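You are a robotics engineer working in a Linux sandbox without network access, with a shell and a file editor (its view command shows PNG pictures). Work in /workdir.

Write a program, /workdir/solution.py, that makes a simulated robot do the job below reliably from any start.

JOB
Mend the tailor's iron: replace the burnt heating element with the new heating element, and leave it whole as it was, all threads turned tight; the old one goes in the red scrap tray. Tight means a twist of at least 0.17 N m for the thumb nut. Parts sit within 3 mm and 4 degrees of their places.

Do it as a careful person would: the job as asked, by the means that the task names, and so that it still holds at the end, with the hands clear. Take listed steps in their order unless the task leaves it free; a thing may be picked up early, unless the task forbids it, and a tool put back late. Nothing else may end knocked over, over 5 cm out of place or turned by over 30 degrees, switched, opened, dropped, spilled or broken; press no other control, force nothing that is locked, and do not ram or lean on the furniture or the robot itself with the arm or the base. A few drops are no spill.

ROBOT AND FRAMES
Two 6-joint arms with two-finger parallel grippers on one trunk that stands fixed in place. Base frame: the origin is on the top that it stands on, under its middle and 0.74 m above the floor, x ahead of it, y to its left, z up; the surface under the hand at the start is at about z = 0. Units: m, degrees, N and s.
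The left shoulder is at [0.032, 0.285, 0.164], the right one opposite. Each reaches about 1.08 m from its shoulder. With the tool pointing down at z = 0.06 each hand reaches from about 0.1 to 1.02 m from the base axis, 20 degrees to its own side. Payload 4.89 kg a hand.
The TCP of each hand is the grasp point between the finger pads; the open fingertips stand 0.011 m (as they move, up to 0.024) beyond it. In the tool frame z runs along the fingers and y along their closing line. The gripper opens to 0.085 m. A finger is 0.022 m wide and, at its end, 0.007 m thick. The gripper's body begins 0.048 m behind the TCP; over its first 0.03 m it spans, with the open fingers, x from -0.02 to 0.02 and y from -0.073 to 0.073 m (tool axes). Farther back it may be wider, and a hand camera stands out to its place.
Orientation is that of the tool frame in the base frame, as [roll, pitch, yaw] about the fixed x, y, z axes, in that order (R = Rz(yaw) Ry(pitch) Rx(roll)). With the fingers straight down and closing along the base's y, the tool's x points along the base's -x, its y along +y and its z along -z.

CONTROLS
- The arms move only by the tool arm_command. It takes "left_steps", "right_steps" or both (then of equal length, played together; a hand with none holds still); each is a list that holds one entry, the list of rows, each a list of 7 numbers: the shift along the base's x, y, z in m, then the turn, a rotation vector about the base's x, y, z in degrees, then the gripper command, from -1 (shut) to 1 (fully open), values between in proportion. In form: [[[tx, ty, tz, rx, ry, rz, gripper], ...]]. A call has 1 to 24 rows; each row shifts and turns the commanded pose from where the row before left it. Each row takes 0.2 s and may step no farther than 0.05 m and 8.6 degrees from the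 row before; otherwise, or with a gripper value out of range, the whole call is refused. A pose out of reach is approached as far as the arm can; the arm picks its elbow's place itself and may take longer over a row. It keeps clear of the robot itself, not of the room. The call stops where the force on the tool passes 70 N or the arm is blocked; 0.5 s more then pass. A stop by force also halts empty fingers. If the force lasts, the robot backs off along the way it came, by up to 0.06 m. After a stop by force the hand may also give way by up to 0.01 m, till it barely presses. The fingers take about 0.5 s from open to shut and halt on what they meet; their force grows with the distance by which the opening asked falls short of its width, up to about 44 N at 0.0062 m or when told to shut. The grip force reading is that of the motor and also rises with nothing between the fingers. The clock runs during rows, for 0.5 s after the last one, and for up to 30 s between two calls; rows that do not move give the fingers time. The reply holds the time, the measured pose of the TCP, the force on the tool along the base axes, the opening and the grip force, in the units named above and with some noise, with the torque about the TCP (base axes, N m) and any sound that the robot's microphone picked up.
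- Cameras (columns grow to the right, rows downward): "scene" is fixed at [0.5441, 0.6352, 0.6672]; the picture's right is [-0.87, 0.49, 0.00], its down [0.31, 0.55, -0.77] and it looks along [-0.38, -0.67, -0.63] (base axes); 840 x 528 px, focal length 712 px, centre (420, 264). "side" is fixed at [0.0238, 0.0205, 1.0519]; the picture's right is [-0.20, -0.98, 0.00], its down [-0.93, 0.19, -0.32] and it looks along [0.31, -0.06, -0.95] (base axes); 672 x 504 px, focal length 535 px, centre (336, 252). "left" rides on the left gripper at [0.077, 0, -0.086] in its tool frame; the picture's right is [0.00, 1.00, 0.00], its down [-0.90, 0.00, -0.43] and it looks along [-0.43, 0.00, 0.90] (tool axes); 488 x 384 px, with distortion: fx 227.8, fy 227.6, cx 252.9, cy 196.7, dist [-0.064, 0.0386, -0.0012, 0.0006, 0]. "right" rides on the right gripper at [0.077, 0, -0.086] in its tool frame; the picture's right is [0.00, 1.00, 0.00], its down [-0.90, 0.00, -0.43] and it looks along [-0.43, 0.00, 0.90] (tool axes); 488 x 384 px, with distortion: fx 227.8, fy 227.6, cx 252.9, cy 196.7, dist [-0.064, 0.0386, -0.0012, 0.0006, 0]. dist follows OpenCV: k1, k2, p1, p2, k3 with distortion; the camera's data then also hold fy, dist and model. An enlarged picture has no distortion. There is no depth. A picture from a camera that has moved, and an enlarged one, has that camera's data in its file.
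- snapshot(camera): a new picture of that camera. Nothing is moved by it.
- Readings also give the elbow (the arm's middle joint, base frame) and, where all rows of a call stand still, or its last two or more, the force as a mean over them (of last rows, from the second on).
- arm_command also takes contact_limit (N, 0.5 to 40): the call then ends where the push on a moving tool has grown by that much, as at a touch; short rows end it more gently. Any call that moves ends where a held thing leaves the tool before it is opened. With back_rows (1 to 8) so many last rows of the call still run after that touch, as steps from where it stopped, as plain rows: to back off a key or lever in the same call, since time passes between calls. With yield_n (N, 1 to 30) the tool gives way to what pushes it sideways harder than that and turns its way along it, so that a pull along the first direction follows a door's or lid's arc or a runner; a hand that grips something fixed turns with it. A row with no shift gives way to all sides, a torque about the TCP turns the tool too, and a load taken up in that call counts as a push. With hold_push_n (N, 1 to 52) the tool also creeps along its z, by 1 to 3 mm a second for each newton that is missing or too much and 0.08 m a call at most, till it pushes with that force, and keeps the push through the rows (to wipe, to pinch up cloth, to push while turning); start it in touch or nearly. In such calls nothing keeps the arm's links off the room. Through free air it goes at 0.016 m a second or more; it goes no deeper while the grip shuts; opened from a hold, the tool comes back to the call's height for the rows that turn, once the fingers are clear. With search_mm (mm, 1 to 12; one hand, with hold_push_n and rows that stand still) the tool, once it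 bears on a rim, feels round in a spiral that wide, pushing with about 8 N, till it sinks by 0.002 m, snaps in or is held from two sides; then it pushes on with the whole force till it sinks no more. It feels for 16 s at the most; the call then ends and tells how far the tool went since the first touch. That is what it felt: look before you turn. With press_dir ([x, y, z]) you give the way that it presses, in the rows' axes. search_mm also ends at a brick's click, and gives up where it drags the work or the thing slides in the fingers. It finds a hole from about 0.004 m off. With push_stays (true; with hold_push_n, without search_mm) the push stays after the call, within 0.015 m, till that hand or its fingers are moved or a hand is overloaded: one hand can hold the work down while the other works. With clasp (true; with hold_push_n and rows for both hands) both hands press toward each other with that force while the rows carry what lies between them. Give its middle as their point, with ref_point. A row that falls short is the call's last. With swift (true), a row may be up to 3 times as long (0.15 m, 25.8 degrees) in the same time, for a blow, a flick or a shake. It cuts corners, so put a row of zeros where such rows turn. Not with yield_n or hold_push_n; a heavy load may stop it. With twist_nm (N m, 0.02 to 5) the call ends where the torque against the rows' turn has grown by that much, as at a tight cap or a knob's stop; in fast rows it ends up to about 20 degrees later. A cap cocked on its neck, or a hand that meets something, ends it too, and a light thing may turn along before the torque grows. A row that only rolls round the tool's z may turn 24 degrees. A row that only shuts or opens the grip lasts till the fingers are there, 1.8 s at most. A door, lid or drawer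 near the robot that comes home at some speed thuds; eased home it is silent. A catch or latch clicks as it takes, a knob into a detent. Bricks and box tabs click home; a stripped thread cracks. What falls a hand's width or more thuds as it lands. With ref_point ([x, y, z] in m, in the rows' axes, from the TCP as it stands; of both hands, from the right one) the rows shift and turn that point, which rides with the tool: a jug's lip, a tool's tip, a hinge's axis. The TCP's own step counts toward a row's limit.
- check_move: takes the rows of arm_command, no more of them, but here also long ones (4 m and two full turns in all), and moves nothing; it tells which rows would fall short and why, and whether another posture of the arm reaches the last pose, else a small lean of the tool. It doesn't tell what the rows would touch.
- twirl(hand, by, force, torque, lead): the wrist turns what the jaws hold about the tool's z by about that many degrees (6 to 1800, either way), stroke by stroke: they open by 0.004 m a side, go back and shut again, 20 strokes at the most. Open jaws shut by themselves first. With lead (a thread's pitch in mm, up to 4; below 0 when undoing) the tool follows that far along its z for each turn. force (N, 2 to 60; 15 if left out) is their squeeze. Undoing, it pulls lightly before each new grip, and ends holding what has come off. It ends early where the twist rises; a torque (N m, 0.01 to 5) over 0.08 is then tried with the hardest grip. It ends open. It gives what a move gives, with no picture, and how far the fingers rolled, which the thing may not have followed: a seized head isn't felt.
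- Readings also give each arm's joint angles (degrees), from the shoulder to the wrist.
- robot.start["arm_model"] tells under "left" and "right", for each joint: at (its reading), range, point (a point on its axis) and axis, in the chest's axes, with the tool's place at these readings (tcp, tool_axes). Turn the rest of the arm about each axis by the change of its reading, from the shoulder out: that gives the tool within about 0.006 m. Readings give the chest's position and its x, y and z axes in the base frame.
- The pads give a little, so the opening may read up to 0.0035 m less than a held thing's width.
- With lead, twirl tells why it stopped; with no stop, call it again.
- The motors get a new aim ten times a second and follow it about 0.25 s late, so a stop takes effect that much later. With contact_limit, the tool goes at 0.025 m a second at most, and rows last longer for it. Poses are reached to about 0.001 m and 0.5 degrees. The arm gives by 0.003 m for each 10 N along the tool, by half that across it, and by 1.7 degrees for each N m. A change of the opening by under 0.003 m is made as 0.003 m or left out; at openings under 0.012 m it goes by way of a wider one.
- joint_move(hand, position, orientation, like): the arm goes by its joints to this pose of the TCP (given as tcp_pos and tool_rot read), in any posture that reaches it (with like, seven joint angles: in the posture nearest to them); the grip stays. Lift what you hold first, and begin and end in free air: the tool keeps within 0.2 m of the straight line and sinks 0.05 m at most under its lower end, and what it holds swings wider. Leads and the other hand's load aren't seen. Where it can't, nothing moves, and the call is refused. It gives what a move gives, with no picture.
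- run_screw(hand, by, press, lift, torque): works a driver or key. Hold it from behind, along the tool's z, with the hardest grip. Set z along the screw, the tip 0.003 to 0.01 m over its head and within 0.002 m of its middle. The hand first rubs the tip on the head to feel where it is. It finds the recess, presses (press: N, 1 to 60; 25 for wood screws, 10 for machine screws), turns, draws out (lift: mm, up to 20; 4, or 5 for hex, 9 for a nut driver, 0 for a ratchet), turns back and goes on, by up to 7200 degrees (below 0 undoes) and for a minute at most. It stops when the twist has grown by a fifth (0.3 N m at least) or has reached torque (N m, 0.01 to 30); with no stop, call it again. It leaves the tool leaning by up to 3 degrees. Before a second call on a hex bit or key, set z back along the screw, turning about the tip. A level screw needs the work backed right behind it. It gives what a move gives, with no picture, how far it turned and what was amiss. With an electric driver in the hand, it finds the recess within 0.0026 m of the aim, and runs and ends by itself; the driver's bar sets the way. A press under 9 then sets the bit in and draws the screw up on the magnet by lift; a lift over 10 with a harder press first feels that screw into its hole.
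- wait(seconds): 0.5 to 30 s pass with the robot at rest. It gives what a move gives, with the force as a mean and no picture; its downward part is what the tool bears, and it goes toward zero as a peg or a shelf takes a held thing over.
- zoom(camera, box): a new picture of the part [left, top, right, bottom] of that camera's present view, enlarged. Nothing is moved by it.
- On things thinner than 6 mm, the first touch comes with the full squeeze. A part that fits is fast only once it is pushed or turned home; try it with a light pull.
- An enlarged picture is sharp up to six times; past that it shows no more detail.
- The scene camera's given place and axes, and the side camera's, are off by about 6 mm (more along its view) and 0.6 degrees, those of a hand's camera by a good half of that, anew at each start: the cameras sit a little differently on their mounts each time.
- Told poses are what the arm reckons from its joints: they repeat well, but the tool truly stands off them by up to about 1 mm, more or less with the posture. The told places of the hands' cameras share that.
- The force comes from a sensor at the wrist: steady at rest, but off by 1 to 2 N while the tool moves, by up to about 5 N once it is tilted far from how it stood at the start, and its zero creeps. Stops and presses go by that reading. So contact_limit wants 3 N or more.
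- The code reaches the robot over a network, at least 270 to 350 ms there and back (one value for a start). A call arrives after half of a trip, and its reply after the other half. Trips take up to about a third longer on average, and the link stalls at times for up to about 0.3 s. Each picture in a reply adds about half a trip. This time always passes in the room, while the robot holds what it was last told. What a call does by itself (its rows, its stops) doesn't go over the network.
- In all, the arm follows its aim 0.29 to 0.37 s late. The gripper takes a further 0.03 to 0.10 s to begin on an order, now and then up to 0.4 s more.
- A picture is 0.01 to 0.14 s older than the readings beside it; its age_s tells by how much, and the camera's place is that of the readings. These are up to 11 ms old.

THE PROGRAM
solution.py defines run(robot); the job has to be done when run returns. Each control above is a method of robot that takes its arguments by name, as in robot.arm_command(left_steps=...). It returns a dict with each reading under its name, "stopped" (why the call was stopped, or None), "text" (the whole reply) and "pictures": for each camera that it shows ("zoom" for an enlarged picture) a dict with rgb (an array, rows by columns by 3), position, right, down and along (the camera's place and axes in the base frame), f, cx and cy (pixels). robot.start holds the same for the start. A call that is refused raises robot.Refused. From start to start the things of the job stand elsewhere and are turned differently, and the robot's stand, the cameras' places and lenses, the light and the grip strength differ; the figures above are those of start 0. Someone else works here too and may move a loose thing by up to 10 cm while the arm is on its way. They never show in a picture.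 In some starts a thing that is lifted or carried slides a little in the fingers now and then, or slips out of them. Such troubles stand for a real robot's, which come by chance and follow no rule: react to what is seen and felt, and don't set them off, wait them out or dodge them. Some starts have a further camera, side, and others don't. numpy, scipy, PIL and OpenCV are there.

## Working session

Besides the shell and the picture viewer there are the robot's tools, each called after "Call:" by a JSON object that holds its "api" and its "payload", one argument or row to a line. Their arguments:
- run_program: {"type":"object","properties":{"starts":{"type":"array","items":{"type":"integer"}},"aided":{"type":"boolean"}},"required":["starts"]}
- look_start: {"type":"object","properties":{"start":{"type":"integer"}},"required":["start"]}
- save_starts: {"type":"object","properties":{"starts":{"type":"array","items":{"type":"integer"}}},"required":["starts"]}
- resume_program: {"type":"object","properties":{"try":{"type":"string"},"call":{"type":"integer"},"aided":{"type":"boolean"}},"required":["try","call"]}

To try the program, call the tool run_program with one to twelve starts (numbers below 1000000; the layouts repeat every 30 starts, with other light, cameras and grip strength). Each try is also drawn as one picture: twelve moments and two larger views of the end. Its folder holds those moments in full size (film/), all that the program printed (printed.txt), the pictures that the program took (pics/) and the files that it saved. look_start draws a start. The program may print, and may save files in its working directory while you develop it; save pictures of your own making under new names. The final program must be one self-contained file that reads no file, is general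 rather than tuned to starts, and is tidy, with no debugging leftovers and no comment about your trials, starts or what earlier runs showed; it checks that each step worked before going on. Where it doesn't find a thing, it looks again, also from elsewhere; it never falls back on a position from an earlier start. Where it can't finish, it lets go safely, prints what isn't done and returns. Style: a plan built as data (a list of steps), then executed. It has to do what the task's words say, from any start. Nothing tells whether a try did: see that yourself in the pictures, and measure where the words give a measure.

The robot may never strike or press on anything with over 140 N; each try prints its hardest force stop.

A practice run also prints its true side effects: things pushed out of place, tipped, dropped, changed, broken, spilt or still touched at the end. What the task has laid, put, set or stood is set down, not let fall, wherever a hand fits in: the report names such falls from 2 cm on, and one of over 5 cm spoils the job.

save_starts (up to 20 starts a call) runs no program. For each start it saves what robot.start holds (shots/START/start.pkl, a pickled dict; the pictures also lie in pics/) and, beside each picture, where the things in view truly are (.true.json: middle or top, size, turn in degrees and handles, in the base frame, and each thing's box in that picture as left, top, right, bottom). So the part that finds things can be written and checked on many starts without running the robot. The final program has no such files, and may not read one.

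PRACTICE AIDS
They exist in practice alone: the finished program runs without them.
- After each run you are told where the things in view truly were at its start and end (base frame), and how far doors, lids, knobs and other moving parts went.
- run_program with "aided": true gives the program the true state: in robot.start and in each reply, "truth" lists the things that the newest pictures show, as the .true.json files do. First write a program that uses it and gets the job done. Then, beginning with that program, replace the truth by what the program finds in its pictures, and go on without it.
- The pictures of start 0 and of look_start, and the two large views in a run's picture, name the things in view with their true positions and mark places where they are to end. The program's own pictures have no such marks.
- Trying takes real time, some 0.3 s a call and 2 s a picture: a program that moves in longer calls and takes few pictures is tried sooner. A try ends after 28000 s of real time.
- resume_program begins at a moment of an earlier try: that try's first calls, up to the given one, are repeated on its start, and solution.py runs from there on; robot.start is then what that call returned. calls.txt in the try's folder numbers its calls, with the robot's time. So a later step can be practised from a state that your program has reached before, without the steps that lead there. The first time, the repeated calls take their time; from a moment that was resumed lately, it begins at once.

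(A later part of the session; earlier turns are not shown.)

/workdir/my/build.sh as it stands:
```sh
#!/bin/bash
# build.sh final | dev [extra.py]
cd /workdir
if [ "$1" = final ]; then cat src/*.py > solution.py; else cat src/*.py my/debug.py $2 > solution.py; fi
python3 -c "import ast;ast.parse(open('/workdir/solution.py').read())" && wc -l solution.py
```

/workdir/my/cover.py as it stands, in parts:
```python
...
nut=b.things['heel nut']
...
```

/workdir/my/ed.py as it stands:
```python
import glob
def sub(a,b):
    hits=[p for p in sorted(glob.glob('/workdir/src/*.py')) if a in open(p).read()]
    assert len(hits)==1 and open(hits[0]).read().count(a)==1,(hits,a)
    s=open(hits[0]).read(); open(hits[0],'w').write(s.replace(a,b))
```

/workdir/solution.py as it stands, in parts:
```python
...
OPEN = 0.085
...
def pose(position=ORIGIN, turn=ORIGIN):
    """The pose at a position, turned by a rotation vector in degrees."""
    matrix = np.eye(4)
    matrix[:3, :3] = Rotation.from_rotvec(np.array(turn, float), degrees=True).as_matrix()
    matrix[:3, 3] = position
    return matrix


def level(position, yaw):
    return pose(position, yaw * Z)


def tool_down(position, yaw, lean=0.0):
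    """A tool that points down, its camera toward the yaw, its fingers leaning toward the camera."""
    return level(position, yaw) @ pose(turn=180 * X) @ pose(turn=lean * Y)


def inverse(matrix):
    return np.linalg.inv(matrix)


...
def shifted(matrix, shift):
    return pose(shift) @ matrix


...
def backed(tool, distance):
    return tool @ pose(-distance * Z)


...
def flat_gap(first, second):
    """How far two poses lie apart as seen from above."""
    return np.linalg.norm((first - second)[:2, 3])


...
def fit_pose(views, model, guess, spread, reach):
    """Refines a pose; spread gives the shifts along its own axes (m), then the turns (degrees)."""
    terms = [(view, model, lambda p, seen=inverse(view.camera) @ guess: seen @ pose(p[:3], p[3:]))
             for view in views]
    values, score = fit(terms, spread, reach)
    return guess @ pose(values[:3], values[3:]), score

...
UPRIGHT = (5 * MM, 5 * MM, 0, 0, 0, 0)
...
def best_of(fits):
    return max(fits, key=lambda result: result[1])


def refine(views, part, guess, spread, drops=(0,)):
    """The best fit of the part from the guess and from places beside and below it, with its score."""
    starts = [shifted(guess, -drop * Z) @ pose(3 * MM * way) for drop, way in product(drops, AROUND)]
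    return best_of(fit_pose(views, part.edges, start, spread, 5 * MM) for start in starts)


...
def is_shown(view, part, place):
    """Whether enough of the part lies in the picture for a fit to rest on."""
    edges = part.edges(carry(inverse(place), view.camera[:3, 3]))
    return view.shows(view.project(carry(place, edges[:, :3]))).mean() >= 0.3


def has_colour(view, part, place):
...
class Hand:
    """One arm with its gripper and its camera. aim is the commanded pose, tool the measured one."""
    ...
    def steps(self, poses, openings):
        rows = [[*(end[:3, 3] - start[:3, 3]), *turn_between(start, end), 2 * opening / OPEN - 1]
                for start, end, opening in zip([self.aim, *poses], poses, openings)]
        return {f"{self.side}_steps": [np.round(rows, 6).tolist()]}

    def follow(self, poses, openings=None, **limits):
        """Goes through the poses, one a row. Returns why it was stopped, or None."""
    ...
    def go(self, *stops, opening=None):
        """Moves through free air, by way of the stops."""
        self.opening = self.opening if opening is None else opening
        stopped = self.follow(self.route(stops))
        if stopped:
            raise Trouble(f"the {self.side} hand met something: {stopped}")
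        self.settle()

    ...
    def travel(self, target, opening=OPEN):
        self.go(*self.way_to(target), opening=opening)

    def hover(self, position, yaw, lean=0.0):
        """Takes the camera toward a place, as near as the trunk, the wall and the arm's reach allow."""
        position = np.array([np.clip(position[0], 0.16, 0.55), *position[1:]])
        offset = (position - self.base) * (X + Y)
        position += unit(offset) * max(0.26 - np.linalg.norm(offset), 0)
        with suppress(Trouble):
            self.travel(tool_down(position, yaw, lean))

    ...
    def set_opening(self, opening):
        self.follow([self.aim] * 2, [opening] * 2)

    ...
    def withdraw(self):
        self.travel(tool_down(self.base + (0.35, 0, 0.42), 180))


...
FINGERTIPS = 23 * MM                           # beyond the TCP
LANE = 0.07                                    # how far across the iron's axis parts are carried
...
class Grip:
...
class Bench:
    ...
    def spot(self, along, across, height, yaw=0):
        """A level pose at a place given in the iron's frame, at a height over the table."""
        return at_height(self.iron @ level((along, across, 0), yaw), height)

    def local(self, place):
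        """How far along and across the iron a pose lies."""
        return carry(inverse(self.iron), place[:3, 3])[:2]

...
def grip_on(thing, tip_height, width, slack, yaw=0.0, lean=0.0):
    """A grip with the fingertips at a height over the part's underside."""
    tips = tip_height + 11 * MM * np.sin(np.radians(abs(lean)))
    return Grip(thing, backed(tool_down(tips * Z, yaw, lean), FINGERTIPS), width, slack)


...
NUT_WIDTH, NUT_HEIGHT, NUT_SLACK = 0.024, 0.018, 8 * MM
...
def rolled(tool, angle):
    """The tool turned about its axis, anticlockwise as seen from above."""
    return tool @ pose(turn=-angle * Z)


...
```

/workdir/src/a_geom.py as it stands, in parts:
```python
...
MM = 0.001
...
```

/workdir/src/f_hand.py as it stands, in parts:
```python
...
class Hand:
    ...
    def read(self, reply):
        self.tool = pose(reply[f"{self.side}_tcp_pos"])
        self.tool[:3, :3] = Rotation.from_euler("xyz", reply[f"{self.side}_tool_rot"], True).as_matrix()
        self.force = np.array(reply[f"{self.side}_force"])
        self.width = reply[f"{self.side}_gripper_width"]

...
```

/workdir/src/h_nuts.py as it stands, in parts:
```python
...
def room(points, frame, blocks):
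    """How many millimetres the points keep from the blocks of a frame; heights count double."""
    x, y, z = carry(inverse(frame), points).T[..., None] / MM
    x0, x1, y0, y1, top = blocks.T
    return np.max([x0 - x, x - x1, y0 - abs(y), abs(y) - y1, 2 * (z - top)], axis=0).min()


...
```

```bash
cd /workdir; cat > /tmp/e3.py <<'EOF'
import sys; sys.path.insert(0,'/workdir/my')
from ed import sub
sub('''    """The room that the open hand has at a grip on a nut. The leaflet may stand right behind the nut."""
''','''    """The room, in millimetres, that the open hand has at a grip on a nut.

    The leaflet counts for little, as it is taken to stand as near as it can and mostly does not.
    """
''')
sub('''    return min(np.min(leaflet - across) / MM, room(''','''    return min(4 + 0.1 * np.min(leaflet - across) / MM, room(''')
EOF
python3 /tmp/e3.py; my/build.sh final; python3 my/cover.py | grep "board side\|corner"; python3 - <<'EOF'
f='/workdir/runs/033_start17/state6_107.pkl'
open('/tmp/extra.py','w').write(f'_RESUME=(6,{open(f,"rb").read()!r},107)\n_STOP=1\n_MAXCALLS=330\n')
EOF
my/build.sh dev /tmp/extra.py
```

```text
1558 solution.py
tray corner   up     0 cost  44.6 clr  -2.0 yaw    0 lean  0 w 24 tipz 8 1.3s
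tray corner   side   0 cost  46.2 clr  -2.0 yaw   -0 lean 25 w 24 tipz 11 1.3s
tray corner   side  45 cost  25.7 clr   1.0 yaw   -0 lean  0 w 30 tipz 11 1.5s
tray corner   side  90 cost  46.3 clr  -2.0 yaw   90 lean 25 w 24 tipz 11 1.3s
board side    up     0 cost   5.9 clr   3.0 yaw  180 lean 20 w 24 tipz 13 1.2s
board side    side   0 cost  10.6 clr   2.1 yaw    0 lean  0 w 24 tipz 16 1.3s
board side    side  45 cost  16.4 clr   2.2 yaw -135 lean 20 w 24 tipz 16 1.4s
board side    side  90 cost  15.5 clr   3.7 yaw  180 lean 20 w 18 tipz 13 1.5s
1677 solution.py
```

Call:
{"api": "resume_program", "payload": {
  "try": "033_start17",
  "call": 107,
  "aided": true
}}

```text
start 17: the program ran to its end; ended at 561 s after 64 calls; force stops 0; side effects: none; picture: runs/034_start17/film.png
truly, at the start (base frame, m): new heating element middle [0.362, -0.333, 0.022], turned -119.0 degrees; iron hood middle [0.29, 0.024, 0.076], turned -90.0 degrees; thumb nut middle [0.29, 0.126, 0.071], turned -90.0 degrees; thumb nut middle [0.29, -0.062, 0.071], turned -90.0 degrees; red scrap tray inside top [0.355, 0.295, 0.004], turned -90.0 degrees; leaflet middle [0.613, -0.018, 0.133], turned -89.0 degrees; element rest middle [0.33, -0.24, 0.007], turned -90.0 degrees; iron soleplate middle [0.29, 0.015, 0.043], turned -90.0 degrees; scrap tray middle [0.355, 0.295, 0.014], turned -90.0 degrees
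truly, at the end (base frame, m): new heating element middle [0.362, -0.333, 0.022], turned -119.0 degrees; iron hood middle [0.29, 0.024, 0.076], turned -90.0 degrees; thumb nut middle [0.291, 0.194, 0.009], turned -144.0 degrees; thumb nut middle [0.29, -0.062, 0.071], turned -90.0 degrees; red scrap tray inside top [0.355, 0.295, 0.004], turned -90.0 degrees; scrap tray middle [0.355, 0.295, 0.014], turned -90.0 degrees; iron soleplate middle [0.29, 0.015, 0.043], turned -90.0 degrees; leaflet middle [0.613, -0.018, 0.133], turned -89.0 degrees; handwheel middle [0.265, 0.62, 0.022], turned -90.0 degrees; valve weight middle [0.345, 0.62, 0.027], turned -90.0 degrees
The iron is mended.
calls 171 time 560.5 MB 168
```

```bash
cd /workdir; my/build.sh final; python3 - <<'EOF'
import ast,collections,re
s=open('solution.py').read(); t=ast.parse(s)
used=collections.Counter(n.id for n in ast.walk(t) if isinstance(n,ast.Name) and isinstance(n.ctx,ast.Load))
used.update(n.attr for n in ast.walk(t) if isinstance(n,ast.Attribute) and isinstance(n.ctx,ast.Load))
for n in ast.walk(t):
    names=[]
    if isinstance(n,(ast.FunctionDef,ast.ClassDef)): names=[n.name]
    elif isinstance(n,(ast.Import,ast.ImportFrom)): names=[a.asname or a.name for a in n.names]
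    elif isinstance(n,ast.Name) and isinstance(n.ctx,ast.Store): names=[n.id]
    elif isinstance(n,ast.Attribute) and isinstance(n.ctx,ast.Store): names=[n.attr]
    for x in names:
        if not used[x] and not x.startswith('_'): print('unused',x,n.lineno)
for f in ast.walk(t):
    if isinstance(f,ast.FunctionDef):
        loc={n.id for n in ast.walk(f) if isinstance(n,ast.Name) and isinstance(n.ctx,ast.Load)}
        for a in f.args.args:
            if a.arg not in loc and not a.arg.startswith('_') and a.arg!='self': print('unused arg',f.name,a.arg)
        for n in ast.walk(f):
            if isinstance(n,ast.Name) and isinstance(n.ctx,ast.Store) and n.id not in loc and n.id!='_': print('unused local',f.name,n.id)
L=s.split('\n')
print(collections.Counter(len(l)//5*5 for l in L if len(l)>100))
for i,l in enumerate(L):
    if len(l)>105: print(i+1,len(l),l.strip()[:70])
print([i for i in range(len(L)-3) if not(L[i] or L[i+1] or L[i+2])])
print([ (i+1) for i,l in enumerate(L) if l.startswith('# -----') and (L[i-1] or L[i-2])])
EOF
```

```text
1558 solution.py
unused run 1550
Counter({100: 35, 105: 13, 110: 2})
612 107 for place, score in sorted(fits, key=lambda result: 0.5 * flat_gap(res
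614 106 and any(is_shown(view, part, place) and has_colour(view, part, place) 
630 106 return level(grid[0, 0] + (*(np.array(centre) * cell), 0), angle + 90 
879 109 """Whether the hand can take the part by a grip and carry it along a w
923 107 stops[1:1] = [bench.spot(along, min(across, LANE), 0) for along, acros
988 109 return [(x, x + 8, -99, np.interp(x + 4, xs, halves) + margin, top) fo
1009 110 points = np.array([point for box in boxes for point in product(*(np.li
1150 109 tool = backed(tool_down(middle, bearing + yaw, lean) @ pose((aside * M
1153 108 grip = Grip(nut, inverse(nut.place) @ tool, NUT_WIDTH * crosswise + NU
1185 111 hand.follow([hand.aim, *back, tool, tool, shifted(tool, -press * Z)], 
1251 108 place, score = best_of(fit_pose([view], stud_edges, seat @ pose((x * M
1297 106 return [grip_on(thing, 0.06, 0.028, 0.024, yaw, lean) for lean, yaw in
1455 109 bench.things["hood"].home = bench.spot(-0.38, np.clip(bench.local(benc
[]
[250]
```

```bash
cd /workdir; cat > /tmp/e4.py <<'EOF'
import sys; sys.path.insert(0,'/workdir/my')
from ed import sub
sub('''    places = []
    for place, score in sorted(fits, key=lambda result: 0.5 * flat_gap(result[0], pose(near)) - result[1]):
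        if (score >= part.least_score and all(flat_gap(place, other) > 0.025 for other in places)
                and any(is_shown(view, part, place) and has_colour(view, part, place) for view in views)):
            places.append(refine(views, part, place, part.spread)[0])
''','''    fits.sort(key=lambda result: 0.5 * flat_gap(result[0], pose(near)) - result[1])
    places = []
    for place, score in fits:
        if score < part.least_score or any(flat_gap(place, other) <= 0.025 for other in places):
            continue
        if any(is_shown(view, part, place) and has_colour(view, part, place) for view in views):
            places.append(refine(views, part, place, part.spread)[0])
''')
sub('''            return level(grid[0, 0] + (*(np.array(centre) * cell), 0), angle + 90 * (sides[1] > sides[0]))
''','''            middle = grid[0, 0] + cell * np.array([*centre, 0])
            return level(middle, angle + 90 * (sides[1] > sides[0]))
''')
sub('"""Whether the hand can take the part by a grip and carry it along a way. If so, it is noted as tried."""',
    '"""Whether the hand reaches a grip and the part\'s way from there. If so, the grip counts as tried."""')
sub('''        stops[1:1] = [bench.spot(along, min(across, LANE), 0) for along, across in map(bench.local, stops)]
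''','''        stops[1:1] = [bench.spot(along, min(across, LANE), 0)
                      for along, across in map(bench.local, stops)]
''')
sub('''    return [(x, x + 8, -99, np.interp(x + 4, xs, halves) + margin, top) for x in np.arange(xs[0], xs[-1], 8)]
''','''    return [(x, x + 8, -99, np.interp(x + 4, xs, halves) + margin, top)
            for x in np.arange(xs[0], xs[-1], 8)]
''')
sub('''    points = np.array([point for box in boxes for point in product(*(np.linspace(*ends, 4) for ends in box))])
''','''    points = np.vstack([list(product(*(np.linspace(*ends, 4) for ends in box))) for box in boxes])
''')
sub('''        tool = backed(tool_down(middle, bearing + yaw, lean) @ pose((aside * MM, 0, depth * MM)), FINGERTIPS)
''','''        tips = tool_down(middle, bearing + yaw, lean) @ pose((aside * MM, 0, depth * MM))
        tool = backed(tips, FINGERTIPS)
''')
sub('''        grip = Grip(nut, inverse(nut.place) @ tool, NUT_WIDTH * crosswise + NUT_HEIGHT * endwise, NUT_SLACK)
''','''        width = NUT_WIDTH * crosswise + NUT_HEIGHT * endwise
        grip = Grip(nut, inverse(nut.place) @ tool, width, NUT_SLACK)
''')
sub('''    hand.follow([hand.aim, *back, tool, tool, shifted(tool, -press * Z)], [NUT_WIDTH + NUT_SLACK] * 7 + [0, 0])
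''','''    hand.follow([hand.aim, *back, tool, tool, shifted(tool, -press * Z)],
                [NUT_WIDTH + NUT_SLACK] * 7 + [0, 0])
''')
sub('''    place, score = best_of(fit_pose([view], stud_edges, seat @ pose((x * MM, y * MM, 0)), UPRIGHT, 1.2 * MM)
                           for x, y in product(range(-3, 4), repeat=2))
''','''    starts = [seat @ pose((x * MM, y * MM, 0)) for x, y in product(range(-3, 4), repeat=2)]
    place, score = best_of(fit_pose([view], stud_edges, start, UPRIGHT, 1.2 * MM) for start in starts)
''')
sub('''        return [grip_on(thing, 0.06, 0.028, 0.024, yaw, lean) for lean, yaw in product((0, 15), (180, 0))]
''','''        return [grip_on(thing, 0.06, 0.028, 0.024, yaw, lean)
                for lean, yaw in product((0, 15), (180, 0))]
''')
sub('''    bench.things["hood"].home = bench.spot(-0.38, np.clip(bench.local(bench.tray)[1] + 0.235, 0.28, 0.35), 0)
''','''    beyond_tray = np.clip(bench.local(bench.tray)[1] + 0.235, 0.28, 0.35)
    bench.things["hood"].home = bench.spot(-0.38, beyond_tray, 0)
''')
EOF
python3 /tmp/e4.py; sed -i '1i\\' src/c_curves.py; my/build.sh final; sed -n 245,256p solution.py; python3 my/cover.py | head -3; awk 'length>105' solution.py; grep -n "#" solution.py | cut -c1-150 | head -60
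```

```text
1569 solution.py
    terms = [(view, model, lambda p, seen=inverse(view.camera) @ guess: seen @ pose(p[:3], p[3:]))
             for view in views]
    values, score = fit(terms, spread, reach)
    return guess @ pose(values[:3], values[3:]), score


# ------------------------------------------------------------------ edge models of the parts
# A model lists rows of (point, tangent, sign) for an eye in the part's frame. Outlines run
# anticlockwise; sign is 1 where the inside is the brighter, -1 where the darker, else 0.

def polyline(corners, spacing=2.0, sign=0, closed=False):
    """Edge points along corners given in millimetres."""
tray wall     up     0 cost  -0.2 clr   6.6 yaw   90 lean  0 w 24 tipz 8 1.2s
tray wall     side   0 cost  11.1 clr   7.0 yaw   90 lean  0 w 18 tipz 11 1.3s
tray wall     side  45 cost  18.9 clr   6.5 yaw   90 lean  0 w 30 tipz 11 1.4s
24:# ------------------------------------------------------------------ poses (4 x 4 matrices)
109:# ------------------------------------------------------------------ pictures and edge fitting
251:# ------------------------------------------------------------------ edge models of the parts
252:# A model lists rows of (point, tangent, sign) for an eye in the part's frame. Outlines run
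253:# anticlockwise; sign is 1 where the inside is the brighter, -1 where the darker, else 0.
337:# The parts' frames: x toward the iron's tip, z up from the underside, the origin midway between
338:# the two holes. Sizes are in millimetres, outlines as (x, half width).
446:    edges: Callable          # its edge model
447:    colours: Callable        # lists, for an eye, colour tests and the spots that pass them
449:    spread: tuple            # how far a guess may be off: three shifts, three turns
450:    least_score: float       # the share of its edges that a wide picture has to show
451:    least_colour: float      # the share of its spots that have to show their colour
452:    lyings: tuple            # groups of the poses, about the origin, in which it is looked for
462:DECK, STUD_TOP = 0.036, 0.048                  # above the soleplate's top
485:# ------------------------------------------------------------------ finding parts in pictures
638:# ------------------------------------------------------------------ the hands
784:# ------------------------------------------------------------------ the bench and basic skills
786:CARRY_HEIGHT = SOLE_TOP + STUD_TOP + 15 * MM   # of a carried part's underside
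787:OVER_HANDLE = 0.14                             # the same for a nut that passes the handle
788:HOVER = 0.152                                  # a TCP height that clears the iron's handle
789:STANDOFF = 0.1                                 # how far the hand stands back before and after a grip
790:FINGERTIPS = 23 * MM                           # beyond the TCP
791:LANE = 0.07                                    # how far across the iron's axis parts are carried
792:LEAFLET_FOOT, LEAFLET_END = 0.115, -0.22       # beyond these, across and along, a leaflet may stand
798:    side: str                        # the hand that fits it
799:    seat: np.ndarray                 # where it belongs, in the iron's frame
800:    place: np.ndarray = None         # where it was last seen or held
801:    home: np.ndarray = None          # where it is set aside
802:    tried: list = field(default_factory=list)   # the tool's poses at earlier grips on it
811:    tool: np.ndarray                 # the tool's pose in the part's frame
813:    slack: float                     # how much wider the fingers open to come and go
988:# ------------------------------------------------------------------ room for the hand near a nut
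989:# Blocks are rows of (x from, x to, |y| from, |y| to, top) in millimetres.
998:    (-999, 999, -999, 999, 0), (-999, 999, 420, 999, 999),                   # table and wall
1000:    (60, 87, 44, 62, 23), (148, 163, -99, 20, 23),                           # board and cradle
1001:    (-128, -104, -99, 20, 52), (-60, 60, -99, 15, 125),                      # socket and handle
1040:# ------------------------------------------------------------------ the thumb nuts
1042:SWING = 90                  # degrees a stroke; the handle leaves no room for more
1047:SNUG, FIRM = 0.21, 0.32     # N m
1285:# ------------------------------------------------------------------ hood and elements
1411:# ------------------------------------------------------------------ the steps
```

```bash
cd /workdir; cp solution.py data/final_v1.py
```

```text
(no output)
```

Call:
{"api": "run_program", "payload": {
  "starts": [100,101,102,103,104,105]
}}

```text
start 100: the program ran to its end; ended at 1682 s after 496 calls; force stops 0; side effects: none; picture: runs/035_start100/film.png
truly, at the start (base frame, m): new heating element middle [0.296, -0.321, 0.022], turned -40.0 degrees; iron hood middle [0.29, 0.024, 0.076], turned -90.0 degrees; thumb nut middle [0.29, 0.126, 0.071], turned -90.0 degrees; thumb nut middle [0.29, -0.062, 0.071], turned -90.0 degrees; red scrap tray inside top [0.355, 0.295, 0.004], turned -90.0 degrees; leaflet middle [0.547, -0.108, 0.133], turned -94.0 degrees; element rest middle [0.33, -0.24, 0.007], turned -90.0 degrees; scrap tray middle [0.355, 0.295, 0.014], turned -90.0 degrees
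truly, at the end (base frame, m): new heating element middle [0.29, 0.019, 0.038], turned -90.0 degrees; iron hood middle [0.29, 0.026, 0.076], turned -90.0 degrees; thumb nut middle [0.289, 0.127, 0.071], turned -146.0 degrees; thumb nut middle [0.29, -0.061, 0.071], turned -159.0 degrees; burnt heating element middle [0.356, 0.295, 0.016], turned -180.0 degrees; red scrap tray inside top [0.355, 0.295, 0.004], turned -90.0 degrees; scrap tray middle [0.355, 0.295, 0.014], turned -90.0 degrees; valve weight middle [0.345, 0.62, 0.027], turned -90.0 degrees
The iron is mended.

start 101: the program ran to its end; ended at 1643 s after 488 calls; force stops 0; side effects: none; picture: runs/035_start101/film.png
truly, at the start (base frame, m): new heating element middle [0.36, -0.276, 0.024], turned -145.0 degrees; iron hood middle [0.29, 0.024, 0.076], turned -90.0 degrees; thumb nut middle [0.29, 0.126, 0.071], turned -90.0 degrees; thumb nut middle [0.29, -0.062, 0.071], turned -90.0 degrees; red scrap tray inside top [0.355, 0.295, 0.004], turned -90.0 degrees; leaflet middle [0.606, -0.019, 0.133], turned -89.0 degrees; element rest middle [0.33, -0.24, 0.007], turned -90.0 degrees; scrap tray middle [0.355, 0.295, 0.014], turned -90.0 degrees; iron soleplate middle [0.29, 0.015, 0.043], turned -90.0 degrees
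truly, at the end (base frame, m): new heating element middle [0.291, 0.019, 0.038], turned -90.0 degrees; iron hood middle [0.292, 0.025, 0.076], turned -90.0 degrees; thumb nut middle [0.29, 0.127, 0.071], turned -132.0 degrees; thumb nut middle [0.291, -0.061, 0.071], turned -127.0 degrees; burnt heating element middle [0.355, 0.297, 0.016], turned 180.0 degrees; red scrap tray inside top [0.355, 0.295, 0.004], turned -90.0 degrees; scrap tray middle [0.355, 0.295, 0.014], turned -90.0 degrees; valve weight middle [0.345, 0.62, 0.027], turned -90.0 degrees
The iron is mended.

start 102: the program ran to its end; ended at 1683 s after 497 calls; force stops 0; side effects: none; picture: runs/035_start102/film.png
truly, at the start (base frame, m): new heating element middle [0.309, -0.185, 0.026], turned 24.0 degrees; iron hood middle [0.29, 0.074, 0.076], turned -90.0 degrees; thumb nut middle [0.29, 0.176, 0.071], turned -90.0 degrees; thumb nut middle [0.29, -0.012, 0.071], turned -90.0 degrees; red scrap tray inside top [0.355, 0.345, 0.004], turned -90.0 degrees; leaflet middle [0.611, -0.01, 0.133], turned -89.0 degrees; scrap tray middle [0.355, 0.345, 0.014], turned -90.0 degrees
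truly, at the end (base frame, m): new heating element middle [0.291, 0.069, 0.038], turned -90.0 degrees; iron hood middle [0.29, 0.074, 0.076], turned -90.0 degrees; thumb nut middle [0.29, 0.177, 0.071], turned -142.0 degrees; thumb nut middle [0.29, -0.011, 0.071], turned -127.0 degrees; burnt heating element middle [0.355, 0.345, 0.016], turned -180.0 degrees; red scrap tray inside top [0.355, 0.345, 0.004], turned -90.0 degrees; scrap tray middle [0.355, 0.345, 0.014], turned -90.0 degrees
The iron is mended.

start 103: the program ran to its end; ended at 1732 s after 514 calls; force stops 0; side effects: none; picture: runs/035_start103/film.png
truly, at the start (base frame, m): new heating element middle [0.208, -0.26, 0.026], turned 166.0 degrees; iron hood middle [0.24, -0.026, 0.076], turned -90.0 degrees; thumb nut middle [0.24, 0.076, 0.071], turned -90.0 degrees; thumb nut middle [0.24, -0.112, 0.071], turned -90.0 degrees; red scrap tray inside top [0.305, 0.245, 0.004], turned -90.0 degrees; leaflet middle [0.535, -0.161, 0.133], turned -85.0 degrees; scrap tray middle [0.305, 0.245, 0.014], turned -90.0 degrees; element rest middle [0.28, -0.29, 0.007], turned -90.0 degrees
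truly, at the end (base frame, m): new heating element middle [0.241, -0.032, 0.038], turned -90.0 degrees; iron hood middle [0.24, -0.025, 0.076], turned -90.0 degrees; thumb nut middle [0.24, 0.077, 0.071], turned -158.0 degrees; thumb nut middle [0.24, -0.111, 0.071], turned 53.0 degrees; burnt heating element middle [0.307, 0.246, 0.016], turned 179.0 degrees; red scrap tray inside top [0.305, 0.245, 0.004], turned -90.0 degrees; valve weight middle [0.295, 0.57, 0.027], turned -90.0 degrees; leaflet middle [0.535, -0.161, 0.133], turned -85.0 degrees
put on the hood: the fingers did not shut on the hood
The iron is mended.

start 104: the program ran to its end; ended at 1575 s after 491 calls; force stops 0; side effects: none; picture: runs/035_start104/film.png
truly, at the start (base frame, m): new heating element middle [0.262, -0.304, 0.026], turned -26.0 degrees; iron hood middle [0.29, -0.026, 0.076], turned -90.0 degrees; thumb nut middle [0.29, 0.076, 0.071], turned -90.0 degrees; thumb nut middle [0.29, -0.112, 0.071], turned -90.0 degrees; red scrap tray inside top [0.355, 0.245, 0.004], turned -90.0 degrees; leaflet middle [0.543, -0.13, 0.133], turned -81.0 degrees; scrap tray middle [0.355, 0.245, 0.014], turned -90.0 degrees; iron soleplate middle [0.29, -0.035, 0.043], turned -90.0 degrees
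truly, at the end (base frame, m): new heating element middle [0.289, -0.032, 0.038], turned -91.0 degrees; iron hood middle [0.289, -0.026, 0.075], turned -91.0 degrees; thumb nut middle [0.29, 0.076, 0.071], turned -158.0 degrees; thumb nut middle [0.288, -0.112, 0.071], turned -159.0 degrees; burnt heating element middle [0.355, 0.245, 0.016], turned 180.0 degrees; red scrap tray inside top [0.355, 0.245, 0.004], turned -90.0 degrees; valve weight middle [0.345, 0.57, 0.027], turned -90.0 degrees; element rest middle [0.331, -0.29, 0.007], turned -90.0 degrees; handwheel middle [0.265, 0.57, 0.022], turned -90.0 degrees
The iron is mended.

start 105: the program ran to its end; ended at 1624 s after 494 calls; force stops 0; side effects: none; picture: runs/035_start105/film.png
truly, at the start (base frame, m): new heating element middle [0.378, -0.364, 0.022], turned -78.0 degrees; iron hood middle [0.29, -0.026, 0.076], turned -90.0 degrees; thumb nut middle [0.29, 0.076, 0.071], turned -90.0 degrees; thumb nut middle [0.29, -0.112, 0.071], turned -90.0 degrees; red scrap tray inside top [0.355, 0.245, 0.004], turned -90.0 degrees; leaflet middle [0.579, -0.113, 0.133], turned -93.0 degrees; element rest middle [0.33, -0.29, 0.007], turned -90.0 degrees; iron soleplate middle [0.29, -0.035, 0.043], turned -90.0 degrees; scrap tray middle [0.355, 0.245, 0.014], turned -90.0 degrees
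truly, at the end (base frame, m): new heating element middle [0.289, -0.034, 0.038], turned -91.0 degrees; iron hood middle [0.289, -0.028, 0.076], turned -90.0 degrees; thumb nut middle [0.29, 0.075, 0.071], turned -156.0 degrees; thumb nut middle [0.288, -0.113, 0.071], turned -76.0 degrees; burnt heating element middle [0.356, 0.243, 0.016], turned -180.0 degrees; red scrap tray inside top [0.355, 0.245, 0.004], turned -90.0 degrees; valve weight middle [0.345, 0.57, 0.027], turned -90.0 degrees; element rest middle [0.33, -0.29, 0.007], turned -90.0 degrees; handwheel middle [0.265, 0.57, 0.022], turned -90.0 degrees
The iron is mended.
```

```bash
cd /workdir; ls runs/035_start103; head -5 runs/035_start103/calls.txt | cut -c1-300; grep -n "twist" runs/035_start103/calls.txt | tail -12 | cut -c1-400; cat runs/035_start103/printed.txt
```

```text
calls.txt
film
film.png
pics
printed.txt
solution.py
1 3.4 s arm_command
2 6.1 s arm_command
3 7.7 s arm_command
4 12.4 s arm_command
5 12.8 s zoom
put on the hood: the fingers did not shut on the hood
The iron is mended.
```

View /workdir/runs/035_start103/film.png

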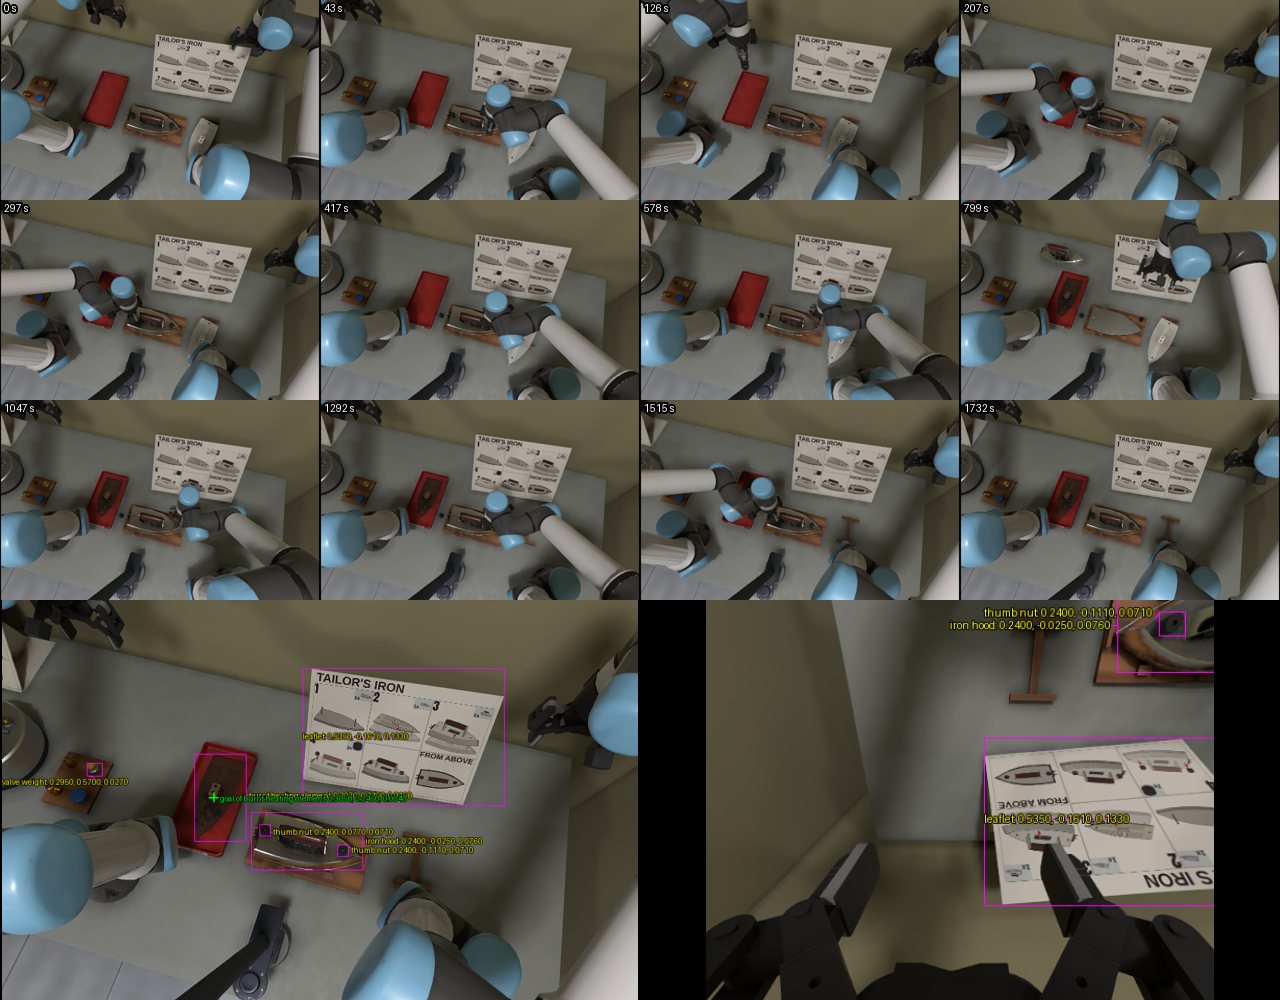

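Call:
{"api": "run_program", "payload": {
  "starts": [106,107,108,109,110,111]
}}

```text
start 106: the program ran to its end; ended at 1634 s after 497 calls; force stops 0; side effects: none; picture: runs/036_start106/film.png
truly, at the start (base frame, m): new heating element middle [0.373, -0.307, 0.022], turned -175.0 degrees; iron hood middle [0.29, 0.024, 0.076], turned -90.0 degrees; thumb nut middle [0.29, 0.126, 0.071], turned -90.0 degrees; thumb nut middle [0.29, -0.062, 0.071], turned -90.0 degrees; red scrap tray inside top [0.355, 0.295, 0.004], turned -90.0 degrees; scrap tray middle [0.355, 0.295, 0.014], turned -90.0 degrees; leaflet middle [0.614, -0.01, 0.133], turned -90.0 degrees; element rest middle [0.33, -0.239, 0.007], turned -90.0 degrees; iron soleplate middle [0.29, 0.015, 0.043], turned -90.0 degrees
truly, at the end (base frame, m): new heating element middle [0.292, 0.018, 0.038], turned -90.0 degrees; iron hood middle [0.291, 0.024, 0.076], turned -89.0 degrees; thumb nut middle [0.29, 0.126, 0.071], turned -152.0 degrees; thumb nut middle [0.292, -0.062, 0.071], turned -129.0 degrees; burnt heating element middle [0.355, 0.296, 0.016], turned -180.0 degrees; red scrap tray inside top [0.355, 0.295, 0.004], turned -90.0 degrees; scrap tray middle [0.355, 0.295, 0.014], turned -90.0 degrees; valve weight middle [0.345, 0.62, 0.027], turned -90.0 degrees
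The iron is mended.

start 107: the program ran to its end; ended at 1624 s after 493 calls; force stops 0; side effects: none; picture: runs/036_start107/film.png
truly, at the start (base frame, m): new heating element middle [0.362, -0.333, 0.022], turned -119.0 degrees; iron hood middle [0.29, 0.024, 0.076], turned -90.0 degrees; thumb nut middle [0.29, 0.126, 0.071], turned -90.0 degrees; thumb nut middle [0.29, -0.062, 0.071], turned -90.0 degrees; red scrap tray inside top [0.355, 0.295, 0.004], turned -90.0 degrees; leaflet middle [0.613, -0.018, 0.133], turned -89.0 degrees; scrap tray middle [0.355, 0.295, 0.014], turned -90.0 degrees; element rest middle [0.33, -0.24, 0.007], turned -90.0 degrees
truly, at the end (base frame, m): new heating element middle [0.291, 0.017, 0.038], turned -90.0 degrees; iron hood middle [0.29, 0.024, 0.076], turned -89.0 degrees; thumb nut middle [0.289, 0.126, 0.071], turned -128.0 degrees; thumb nut middle [0.29, -0.062, 0.071], turned -36.0 degrees; burnt heating element middle [0.356, 0.296, 0.016], turned 180.0 degrees; red scrap tray inside top [0.355, 0.295, 0.004], turned -90.0 degrees; scrap tray middle [0.355, 0.295, 0.014], turned -90.0 degrees; valve weight middle [0.345, 0.62, 0.027], turned -90.0 degrees
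The iron is mended.

start 108: the program ran to its end; ended at 1619 s after 489 calls; force stops 0; side effects: none; picture: runs/036_start108/film.png
truly, at the start (base frame, m): new heating element middle [0.35, -0.331, 0.026], turned -44.0 degrees; iron hood middle [0.29, -0.026, 0.076], turned -90.0 degrees; thumb nut middle [0.29, 0.076, 0.071], turned -90.0 degrees; thumb nut middle [0.29, -0.112, 0.071], turned -90.0 degrees; red scrap tray inside top [0.355, 0.245, 0.004], turned -90.0 degrees; leaflet middle [0.598, -0.098, 0.133], turned -92.0 degrees; element rest middle [0.33, -0.29, 0.007], turned -90.0 degrees; scrap tray middle [0.355, 0.245, 0.014], turned -90.0 degrees; iron soleplate middle [0.29, -0.035, 0.043], turned -90.0 degrees
truly, at the end (base frame, m): new heating element middle [0.289, -0.032, 0.038], turned -91.0 degrees; iron hood middle [0.288, -0.025, 0.076], turned -90.0 degrees; thumb nut middle [0.29, 0.076, 0.071], turned -151.0 degrees; thumb nut middle [0.288, -0.112, 0.071], turned -159.0 degrees; burnt heating element middle [0.355, 0.245, 0.016], turned 180.0 degrees; red scrap tray inside top [0.355, 0.245, 0.004], turned -90.0 degrees; valve weight middle [0.345, 0.57, 0.027], turned -90.0 degrees; element rest middle [0.331, -0.29, 0.007], turned -90.0 degrees
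The iron is mended.

start 109: the program ran to its end; ended at 1642 s after 497 calls; force stops 0; side effects: none; picture: runs/036_start109/film.png
truly, at the start (base frame, m): new heating element middle [0.284, -0.3, 0.025], turned 138.0 degrees; iron hood middle [0.29, 0.024, 0.076], turned -90.0 degrees; thumb nut middle [0.29, 0.126, 0.071], turned -90.0 degrees; thumb nut middle [0.29, -0.062, 0.071], turned -90.0 degrees; red scrap tray inside top [0.355, 0.295, 0.004], turned -90.0 degrees; leaflet middle [0.573, -0.033, 0.133], turned -96.0 degrees; element rest middle [0.33, -0.24, 0.007], turned -90.0 degrees; scrap tray middle [0.355, 0.295, 0.014], turned -90.0 degrees; iron soleplate middle [0.29, 0.015, 0.043], turned -90.0 degrees
truly, at the end (base frame, m): new heating element middle [0.29, 0.018, 0.038], turned -90.0 degrees; iron hood middle [0.29, 0.024, 0.075], turned -90.0 degrees; thumb nut middle [0.29, 0.125, 0.071], turned -75.0 degrees; thumb nut middle [0.288, -0.063, 0.071], turned -158.0 degrees; burnt heating element middle [0.356, 0.297, 0.016], turned -180.0 degrees; red scrap tray inside top [0.355, 0.295, 0.004], turned -90.0 degrees; scrap tray middle [0.355, 0.295, 0.014], turned -90.0 degrees; valve weight middle [0.345, 0.62, 0.027], turned -90.0 degrees
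The iron is mended.

start 110: the program ran to its end; ended at 1652 s after 504 calls; force stops 0; side effects: none; picture: runs/036_start110/film.png
truly, at the start (base frame, m): new heating element middle [0.294, -0.355, 0.02], turned -52.0 degrees; iron hood middle [0.24, 0.024, 0.076], turned -90.0 degrees; thumb nut middle [0.24, 0.126, 0.071], turned -90.0 degrees; thumb nut middle [0.24, -0.062, 0.071], turned -90.0 degrees; red scrap tray inside top [0.305, 0.295, 0.004], turned -90.0 degrees; leaflet middle [0.531, -0.091, 0.133], turned -90.0 degrees; element rest middle [0.28, -0.24, 0.007], turned -90.0 degrees; scrap tray middle [0.305, 0.295, 0.014], turned -90.0 degrees
truly, at the end (base frame, m): new heating element middle [0.24, 0.018, 0.038], turned -90.0 degrees; iron hood middle [0.24, 0.025, 0.076], turned -90.0 degrees; thumb nut middle [0.24, 0.126, 0.071], turned -132.0 degrees; thumb nut middle [0.24, -0.062, 0.071], turned -136.0 degrees; burnt heating element middle [0.307, 0.296, 0.016], turned -180.0 degrees; red scrap tray inside top [0.305, 0.295, 0.004], turned -90.0 degrees; scrap tray middle [0.305, 0.295, 0.014], turned -90.0 degrees
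The iron is mended.

start 111: the program ran to its end; ended at 1732 s after 523 calls; force stops 0; side effects: none; picture: runs/036_start111/film.png
truly, at the start (base frame, m): new heating element middle [0.174, -0.266, 0.023], turned 174.0 degrees; iron hood middle [0.24, 0.024, 0.076], turned -90.0 degrees; thumb nut middle [0.24, 0.126, 0.071], turned -90.0 degrees; thumb nut middle [0.24, -0.062, 0.071], turned -90.0 degrees; red scrap tray inside top [0.305, 0.295, 0.004], turned -90.0 degrees; leaflet middle [0.521, -0.029, 0.133], turned -100.0 degrees; scrap tray middle [0.305, 0.295, 0.014], turned -90.0 degrees
truly, at the end (base frame, m): new heating element middle [0.24, 0.018, 0.038], turned -90.0 degrees; iron hood middle [0.241, 0.025, 0.076], turned -90.0 degrees; thumb nut middle [0.24, 0.126, 0.071], turned -125.0 degrees; thumb nut middle [0.24, -0.062, 0.071], turned -132.0 degrees; burnt heating element middle [0.306, 0.297, 0.016], turned 180.0 degrees; red scrap tray inside top [0.305, 0.295, 0.004], turned -90.0 degrees; scrap tray middle [0.305, 0.295, 0.014], turned -90.0 degrees
screw on the heel nut: the fingers met something beside the thumb nut
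The iron is mended.
```

```bash
cd /workdir; cmp solution.py data/final_v1.py && echo same; for d in runs/035_* runs/036_*; do echo $d $(tail -1 $d/calls.txt); done
cat > my/x_tight.py <<'EOF'


def run(robot):
    hands={}
    for side,s in (("left",1),("right",-1)):
        h=Hand.__new__(Hand); h.robot,h.side,h.outward=robot,side,s; h.base=np.array([.06,.42*s,0]); h.read(robot.start)
        h.aim,h.opening,h.grip=h.tool,OPEN,None; hands[side]=h
    def nuts(side):
        return [t for t in robot.zoom(camera=side,box=[0,0,488,384])["truth"] if t["name"]=="thumb nut"]
    hands["left"].hover((0.30,0.0,0.37),180)
    both=sorted(nuts("left"),key=lambda t:-t["centre"][1]); hands["left"].withdraw()
    for side,t,yaw in (("left",both[0],90),("right",both[1],-90)):
        h=hands[side]; c=np.array(t["centre"]); tool=tool_down((*c[:2],0.0885),yaw+20)
        h.travel(shifted(tool,.07*Z),0.032); h.go(tool)
        def true_yaw():
            n=[n for n in nuts(side) if np.hypot(*(np.array(n["centre"])-c)[:2])<.02]
            return n[0]["yaw"] if n else None
        zero=robot.wait(seconds=0.5)[side+"_wrist_torque"][2]
        print(side,"before grip",true_yaw()); h.set_opening(0); print("gripped",true_yaw(),"w",h.width)
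        for i in range(14):
            goal=rolled(h.aim,-3); r=robot.arm_command(**h.steps([goal],[0])); h.aim=goal
            print(f"  hand {-3*(i+1):4d}  Tz {r[side+'_wrist_torque'][2]-zero:+.2f}  nut {true_yaw()}")
        h.set_opening(0.032); h.go(shifted(h.aim,.1*Z)); h.withdraw()
EOF
cat src/*.py my/x_tight.py > solution.py
```

```text
same
runs/035_start100 496 1682.2 s arm_command
runs/035_start101 488 1643.1 s arm_command
runs/035_start102 497 1682.9 s arm_command
runs/035_start103 514 1732.0 s arm_command
runs/035_start104 491 1575.3 s arm_command
runs/035_start105 494 1624.2 s arm_command
runs/036_start106 497 1633.8 s arm_command
runs/036_start107 493 1623.9 s arm_command
runs/036_start108 489 1618.7 s arm_command
runs/036_start109 497 1642.1 s arm_command
runs/036_start110 504 1652.3 s arm_command
runs/036_start111 523 1732.0 s arm_command
```

Call:
{"api": "resume_program", "payload": {
  "try": "036_start107",
  "call": 493,
  "aided": true
}}

```text
start 107: the program ran to its end; ended at 1722 s after 78 calls; force stops 0; side effects: none; picture: runs/037_start107/film.png
truly, at the start (base frame, m): new heating element middle [0.362, -0.333, 0.022], turned -119.0 degrees; iron hood middle [0.29, 0.024, 0.076], turned -90.0 degrees; thumb nut middle [0.29, 0.126, 0.071], turned -90.0 degrees; thumb nut middle [0.29, -0.062, 0.071], turned -90.0 degrees; red scrap tray inside top [0.355, 0.295, 0.004], turned -90.0 degrees; leaflet middle [0.613, -0.018, 0.133], turned -89.0 degrees; scrap tray middle [0.355, 0.295, 0.014], turned -90.0 degrees; element rest middle [0.33, -0.24, 0.007], turned -90.0 degrees
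truly, at the end (base frame, m): new heating element middle [0.291, 0.017, 0.038], turned -90.0 degrees; iron hood middle [0.29, 0.024, 0.076], turned -90.0 degrees; thumb nut middle [0.289, 0.126, 0.071], turned -142.0 degrees; thumb nut middle [0.29, -0.062, 0.071], turned -47.0 degrees; burnt heating element middle [0.356, 0.296, 0.016], turned 180.0 degrees; red scrap tray inside top [0.355, 0.295, 0.004], turned -90.0 degrees; scrap tray middle [0.355, 0.295, 0.014], turned -90.0 degrees; valve weight middle [0.345, 0.62, 0.027], turned -90.0 degrees
left before grip -128.0
gripped -128.0 w 0.0232
  hand   -3  Tz +0.40  nut -130.0
  hand   -6  Tz +0.40  nut -133.0
  hand   -9  Tz +0.45  nut -136.0
  hand  -12  Tz +0.48  nut -138.0
  hand  -15  Tz +0.42  nut -140.0
  hand  -18  Tz +0.39  nut -140.0
  hand  -21  Tz +0.39  nut -141.0
  hand  -24  Tz +0.29  nut -141.0
  hand  -27  Tz +0.25  nut -141.0
  hand  -30  Tz +0.27  nut -141.0
  hand  -33  Tz +0.21  nut -142.0
  hand  -36  Tz +0.16  nut -142.0
  hand  -39  Tz +0.09  nut -142.0
  hand  -42  Tz +0.04  nut -142.0
right before grip -36.0
gripped -36.0 w 0.0236
  hand   -3  Tz +0.30  nut -38.0
  hand   -6  Tz +0.37  nut -41.0
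  hand   -9  Tz +0.41  nut -44.0
  hand  -12  Tz +0.38  nut -46.0
  hand  -15  Tz +0.40  nut -46.0
  hand  -18  Tz +0.38  nut -47.0
  hand  -21  Tz +0.35  nut -47.0
  hand  -24  Tz +0.26  nut -47.0
  hand  -27  Tz +0.18  nut -47.0
  hand  -30  Tz +0.19  nut -47.0
  hand  -33  Tz +0.09  nut -47.0
  hand  -36  Tz +0.09  nut -47.0
  hand  -39  Tz +0.00  nut -47.0
  hand  -42  Tz +0.10  nut -47.0
```

Call:
{"api": "resume_program", "payload": {
  "try": "036_start111",
  "call": 523,
  "aided": true
}}

```text
start 111: the program ran to its end; ended at 1836 s after 78 calls; force stops 0; side effects: none; picture: runs/038_start111/film.png
truly, at the start (base frame, m): new heating element middle [0.174, -0.266, 0.023], turned 174.0 degrees; iron hood middle [0.24, 0.024, 0.076], turned -90.0 degrees; thumb nut middle [0.24, 0.126, 0.071], turned -90.0 degrees; thumb nut middle [0.24, -0.062, 0.071], turned -90.0 degrees; red scrap tray inside top [0.305, 0.295, 0.004], turned -90.0 degrees; leaflet middle [0.521, -0.029, 0.133], turned -100.0 degrees; scrap tray middle [0.305, 0.295, 0.014], turned -90.0 degrees
truly, at the end (base frame, m): new heating element middle [0.24, 0.018, 0.038], turned -90.0 degrees; iron hood middle [0.24, 0.025, 0.076], turned -90.0 degrees; thumb nut middle [0.24, 0.126, 0.071], turned -136.0 degrees; thumb nut middle [0.24, -0.062, 0.071], turned -153.0 degrees; burnt heating element middle [0.306, 0.297, 0.016], turned 180.0 degrees; red scrap tray inside top [0.305, 0.295, 0.004], turned -90.0 degrees; scrap tray middle [0.305, 0.295, 0.014], turned -90.0 degrees
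left before grip -125.0
gripped -124.0 w 0.0238
  hand   -3  Tz +0.27  nut -127.0
  hand   -6  Tz +0.40  nut -130.0
  hand   -9  Tz +0.42  nut -133.0
  hand  -12  Tz +0.45  nut -135.0
  hand  -15  Tz +0.37  nut -135.0
  hand  -18  Tz +0.34  nut -135.0
  hand  -21  Tz +0.27  nut -136.0
  hand  -24  Tz +0.16  nut -136.0
  hand  -27  Tz +0.21  nut -136.0
  hand  -30  Tz +0.14  nut -136.0
  hand  -33  Tz +0.11  nut -136.0
  hand  -36  Tz +0.00  nut -136.0
  hand  -39  Tz -0.08  nut -136.0
  hand  -42  Tz +0.14  nut -136.0
right before grip -132.0
gripped -132.0 w 0.0228
  hand   -3  Tz +0.18  nut -135.0
  hand   -6  Tz +0.37  nut -137.0
  hand   -9  Tz +0.38  nut -141.0
  hand  -12  Tz +0.35  nut -143.0
  hand  -15  Tz +0.46  nut -146.0
  hand  -18  Tz +0.56  nut -148.0
  hand  -21  Tz +0.56  nut -150.0
  hand  -24  Tz +0.48  nut -151.0
  hand  -27  Tz +0.38  nut -151.0
  hand  -30  Tz +0.39  nut -152.0
  hand  -33  Tz +0.36  nut -152.0
  hand  -36  Tz +0.19  nut -153.0
  hand  -39  Tz +0.31  nut -153.0
  hand  -42  Tz +0.26  nut -153.0
```

```bash
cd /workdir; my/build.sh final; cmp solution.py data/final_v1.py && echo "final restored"
```

```text
1569 solution.py
final restored
```

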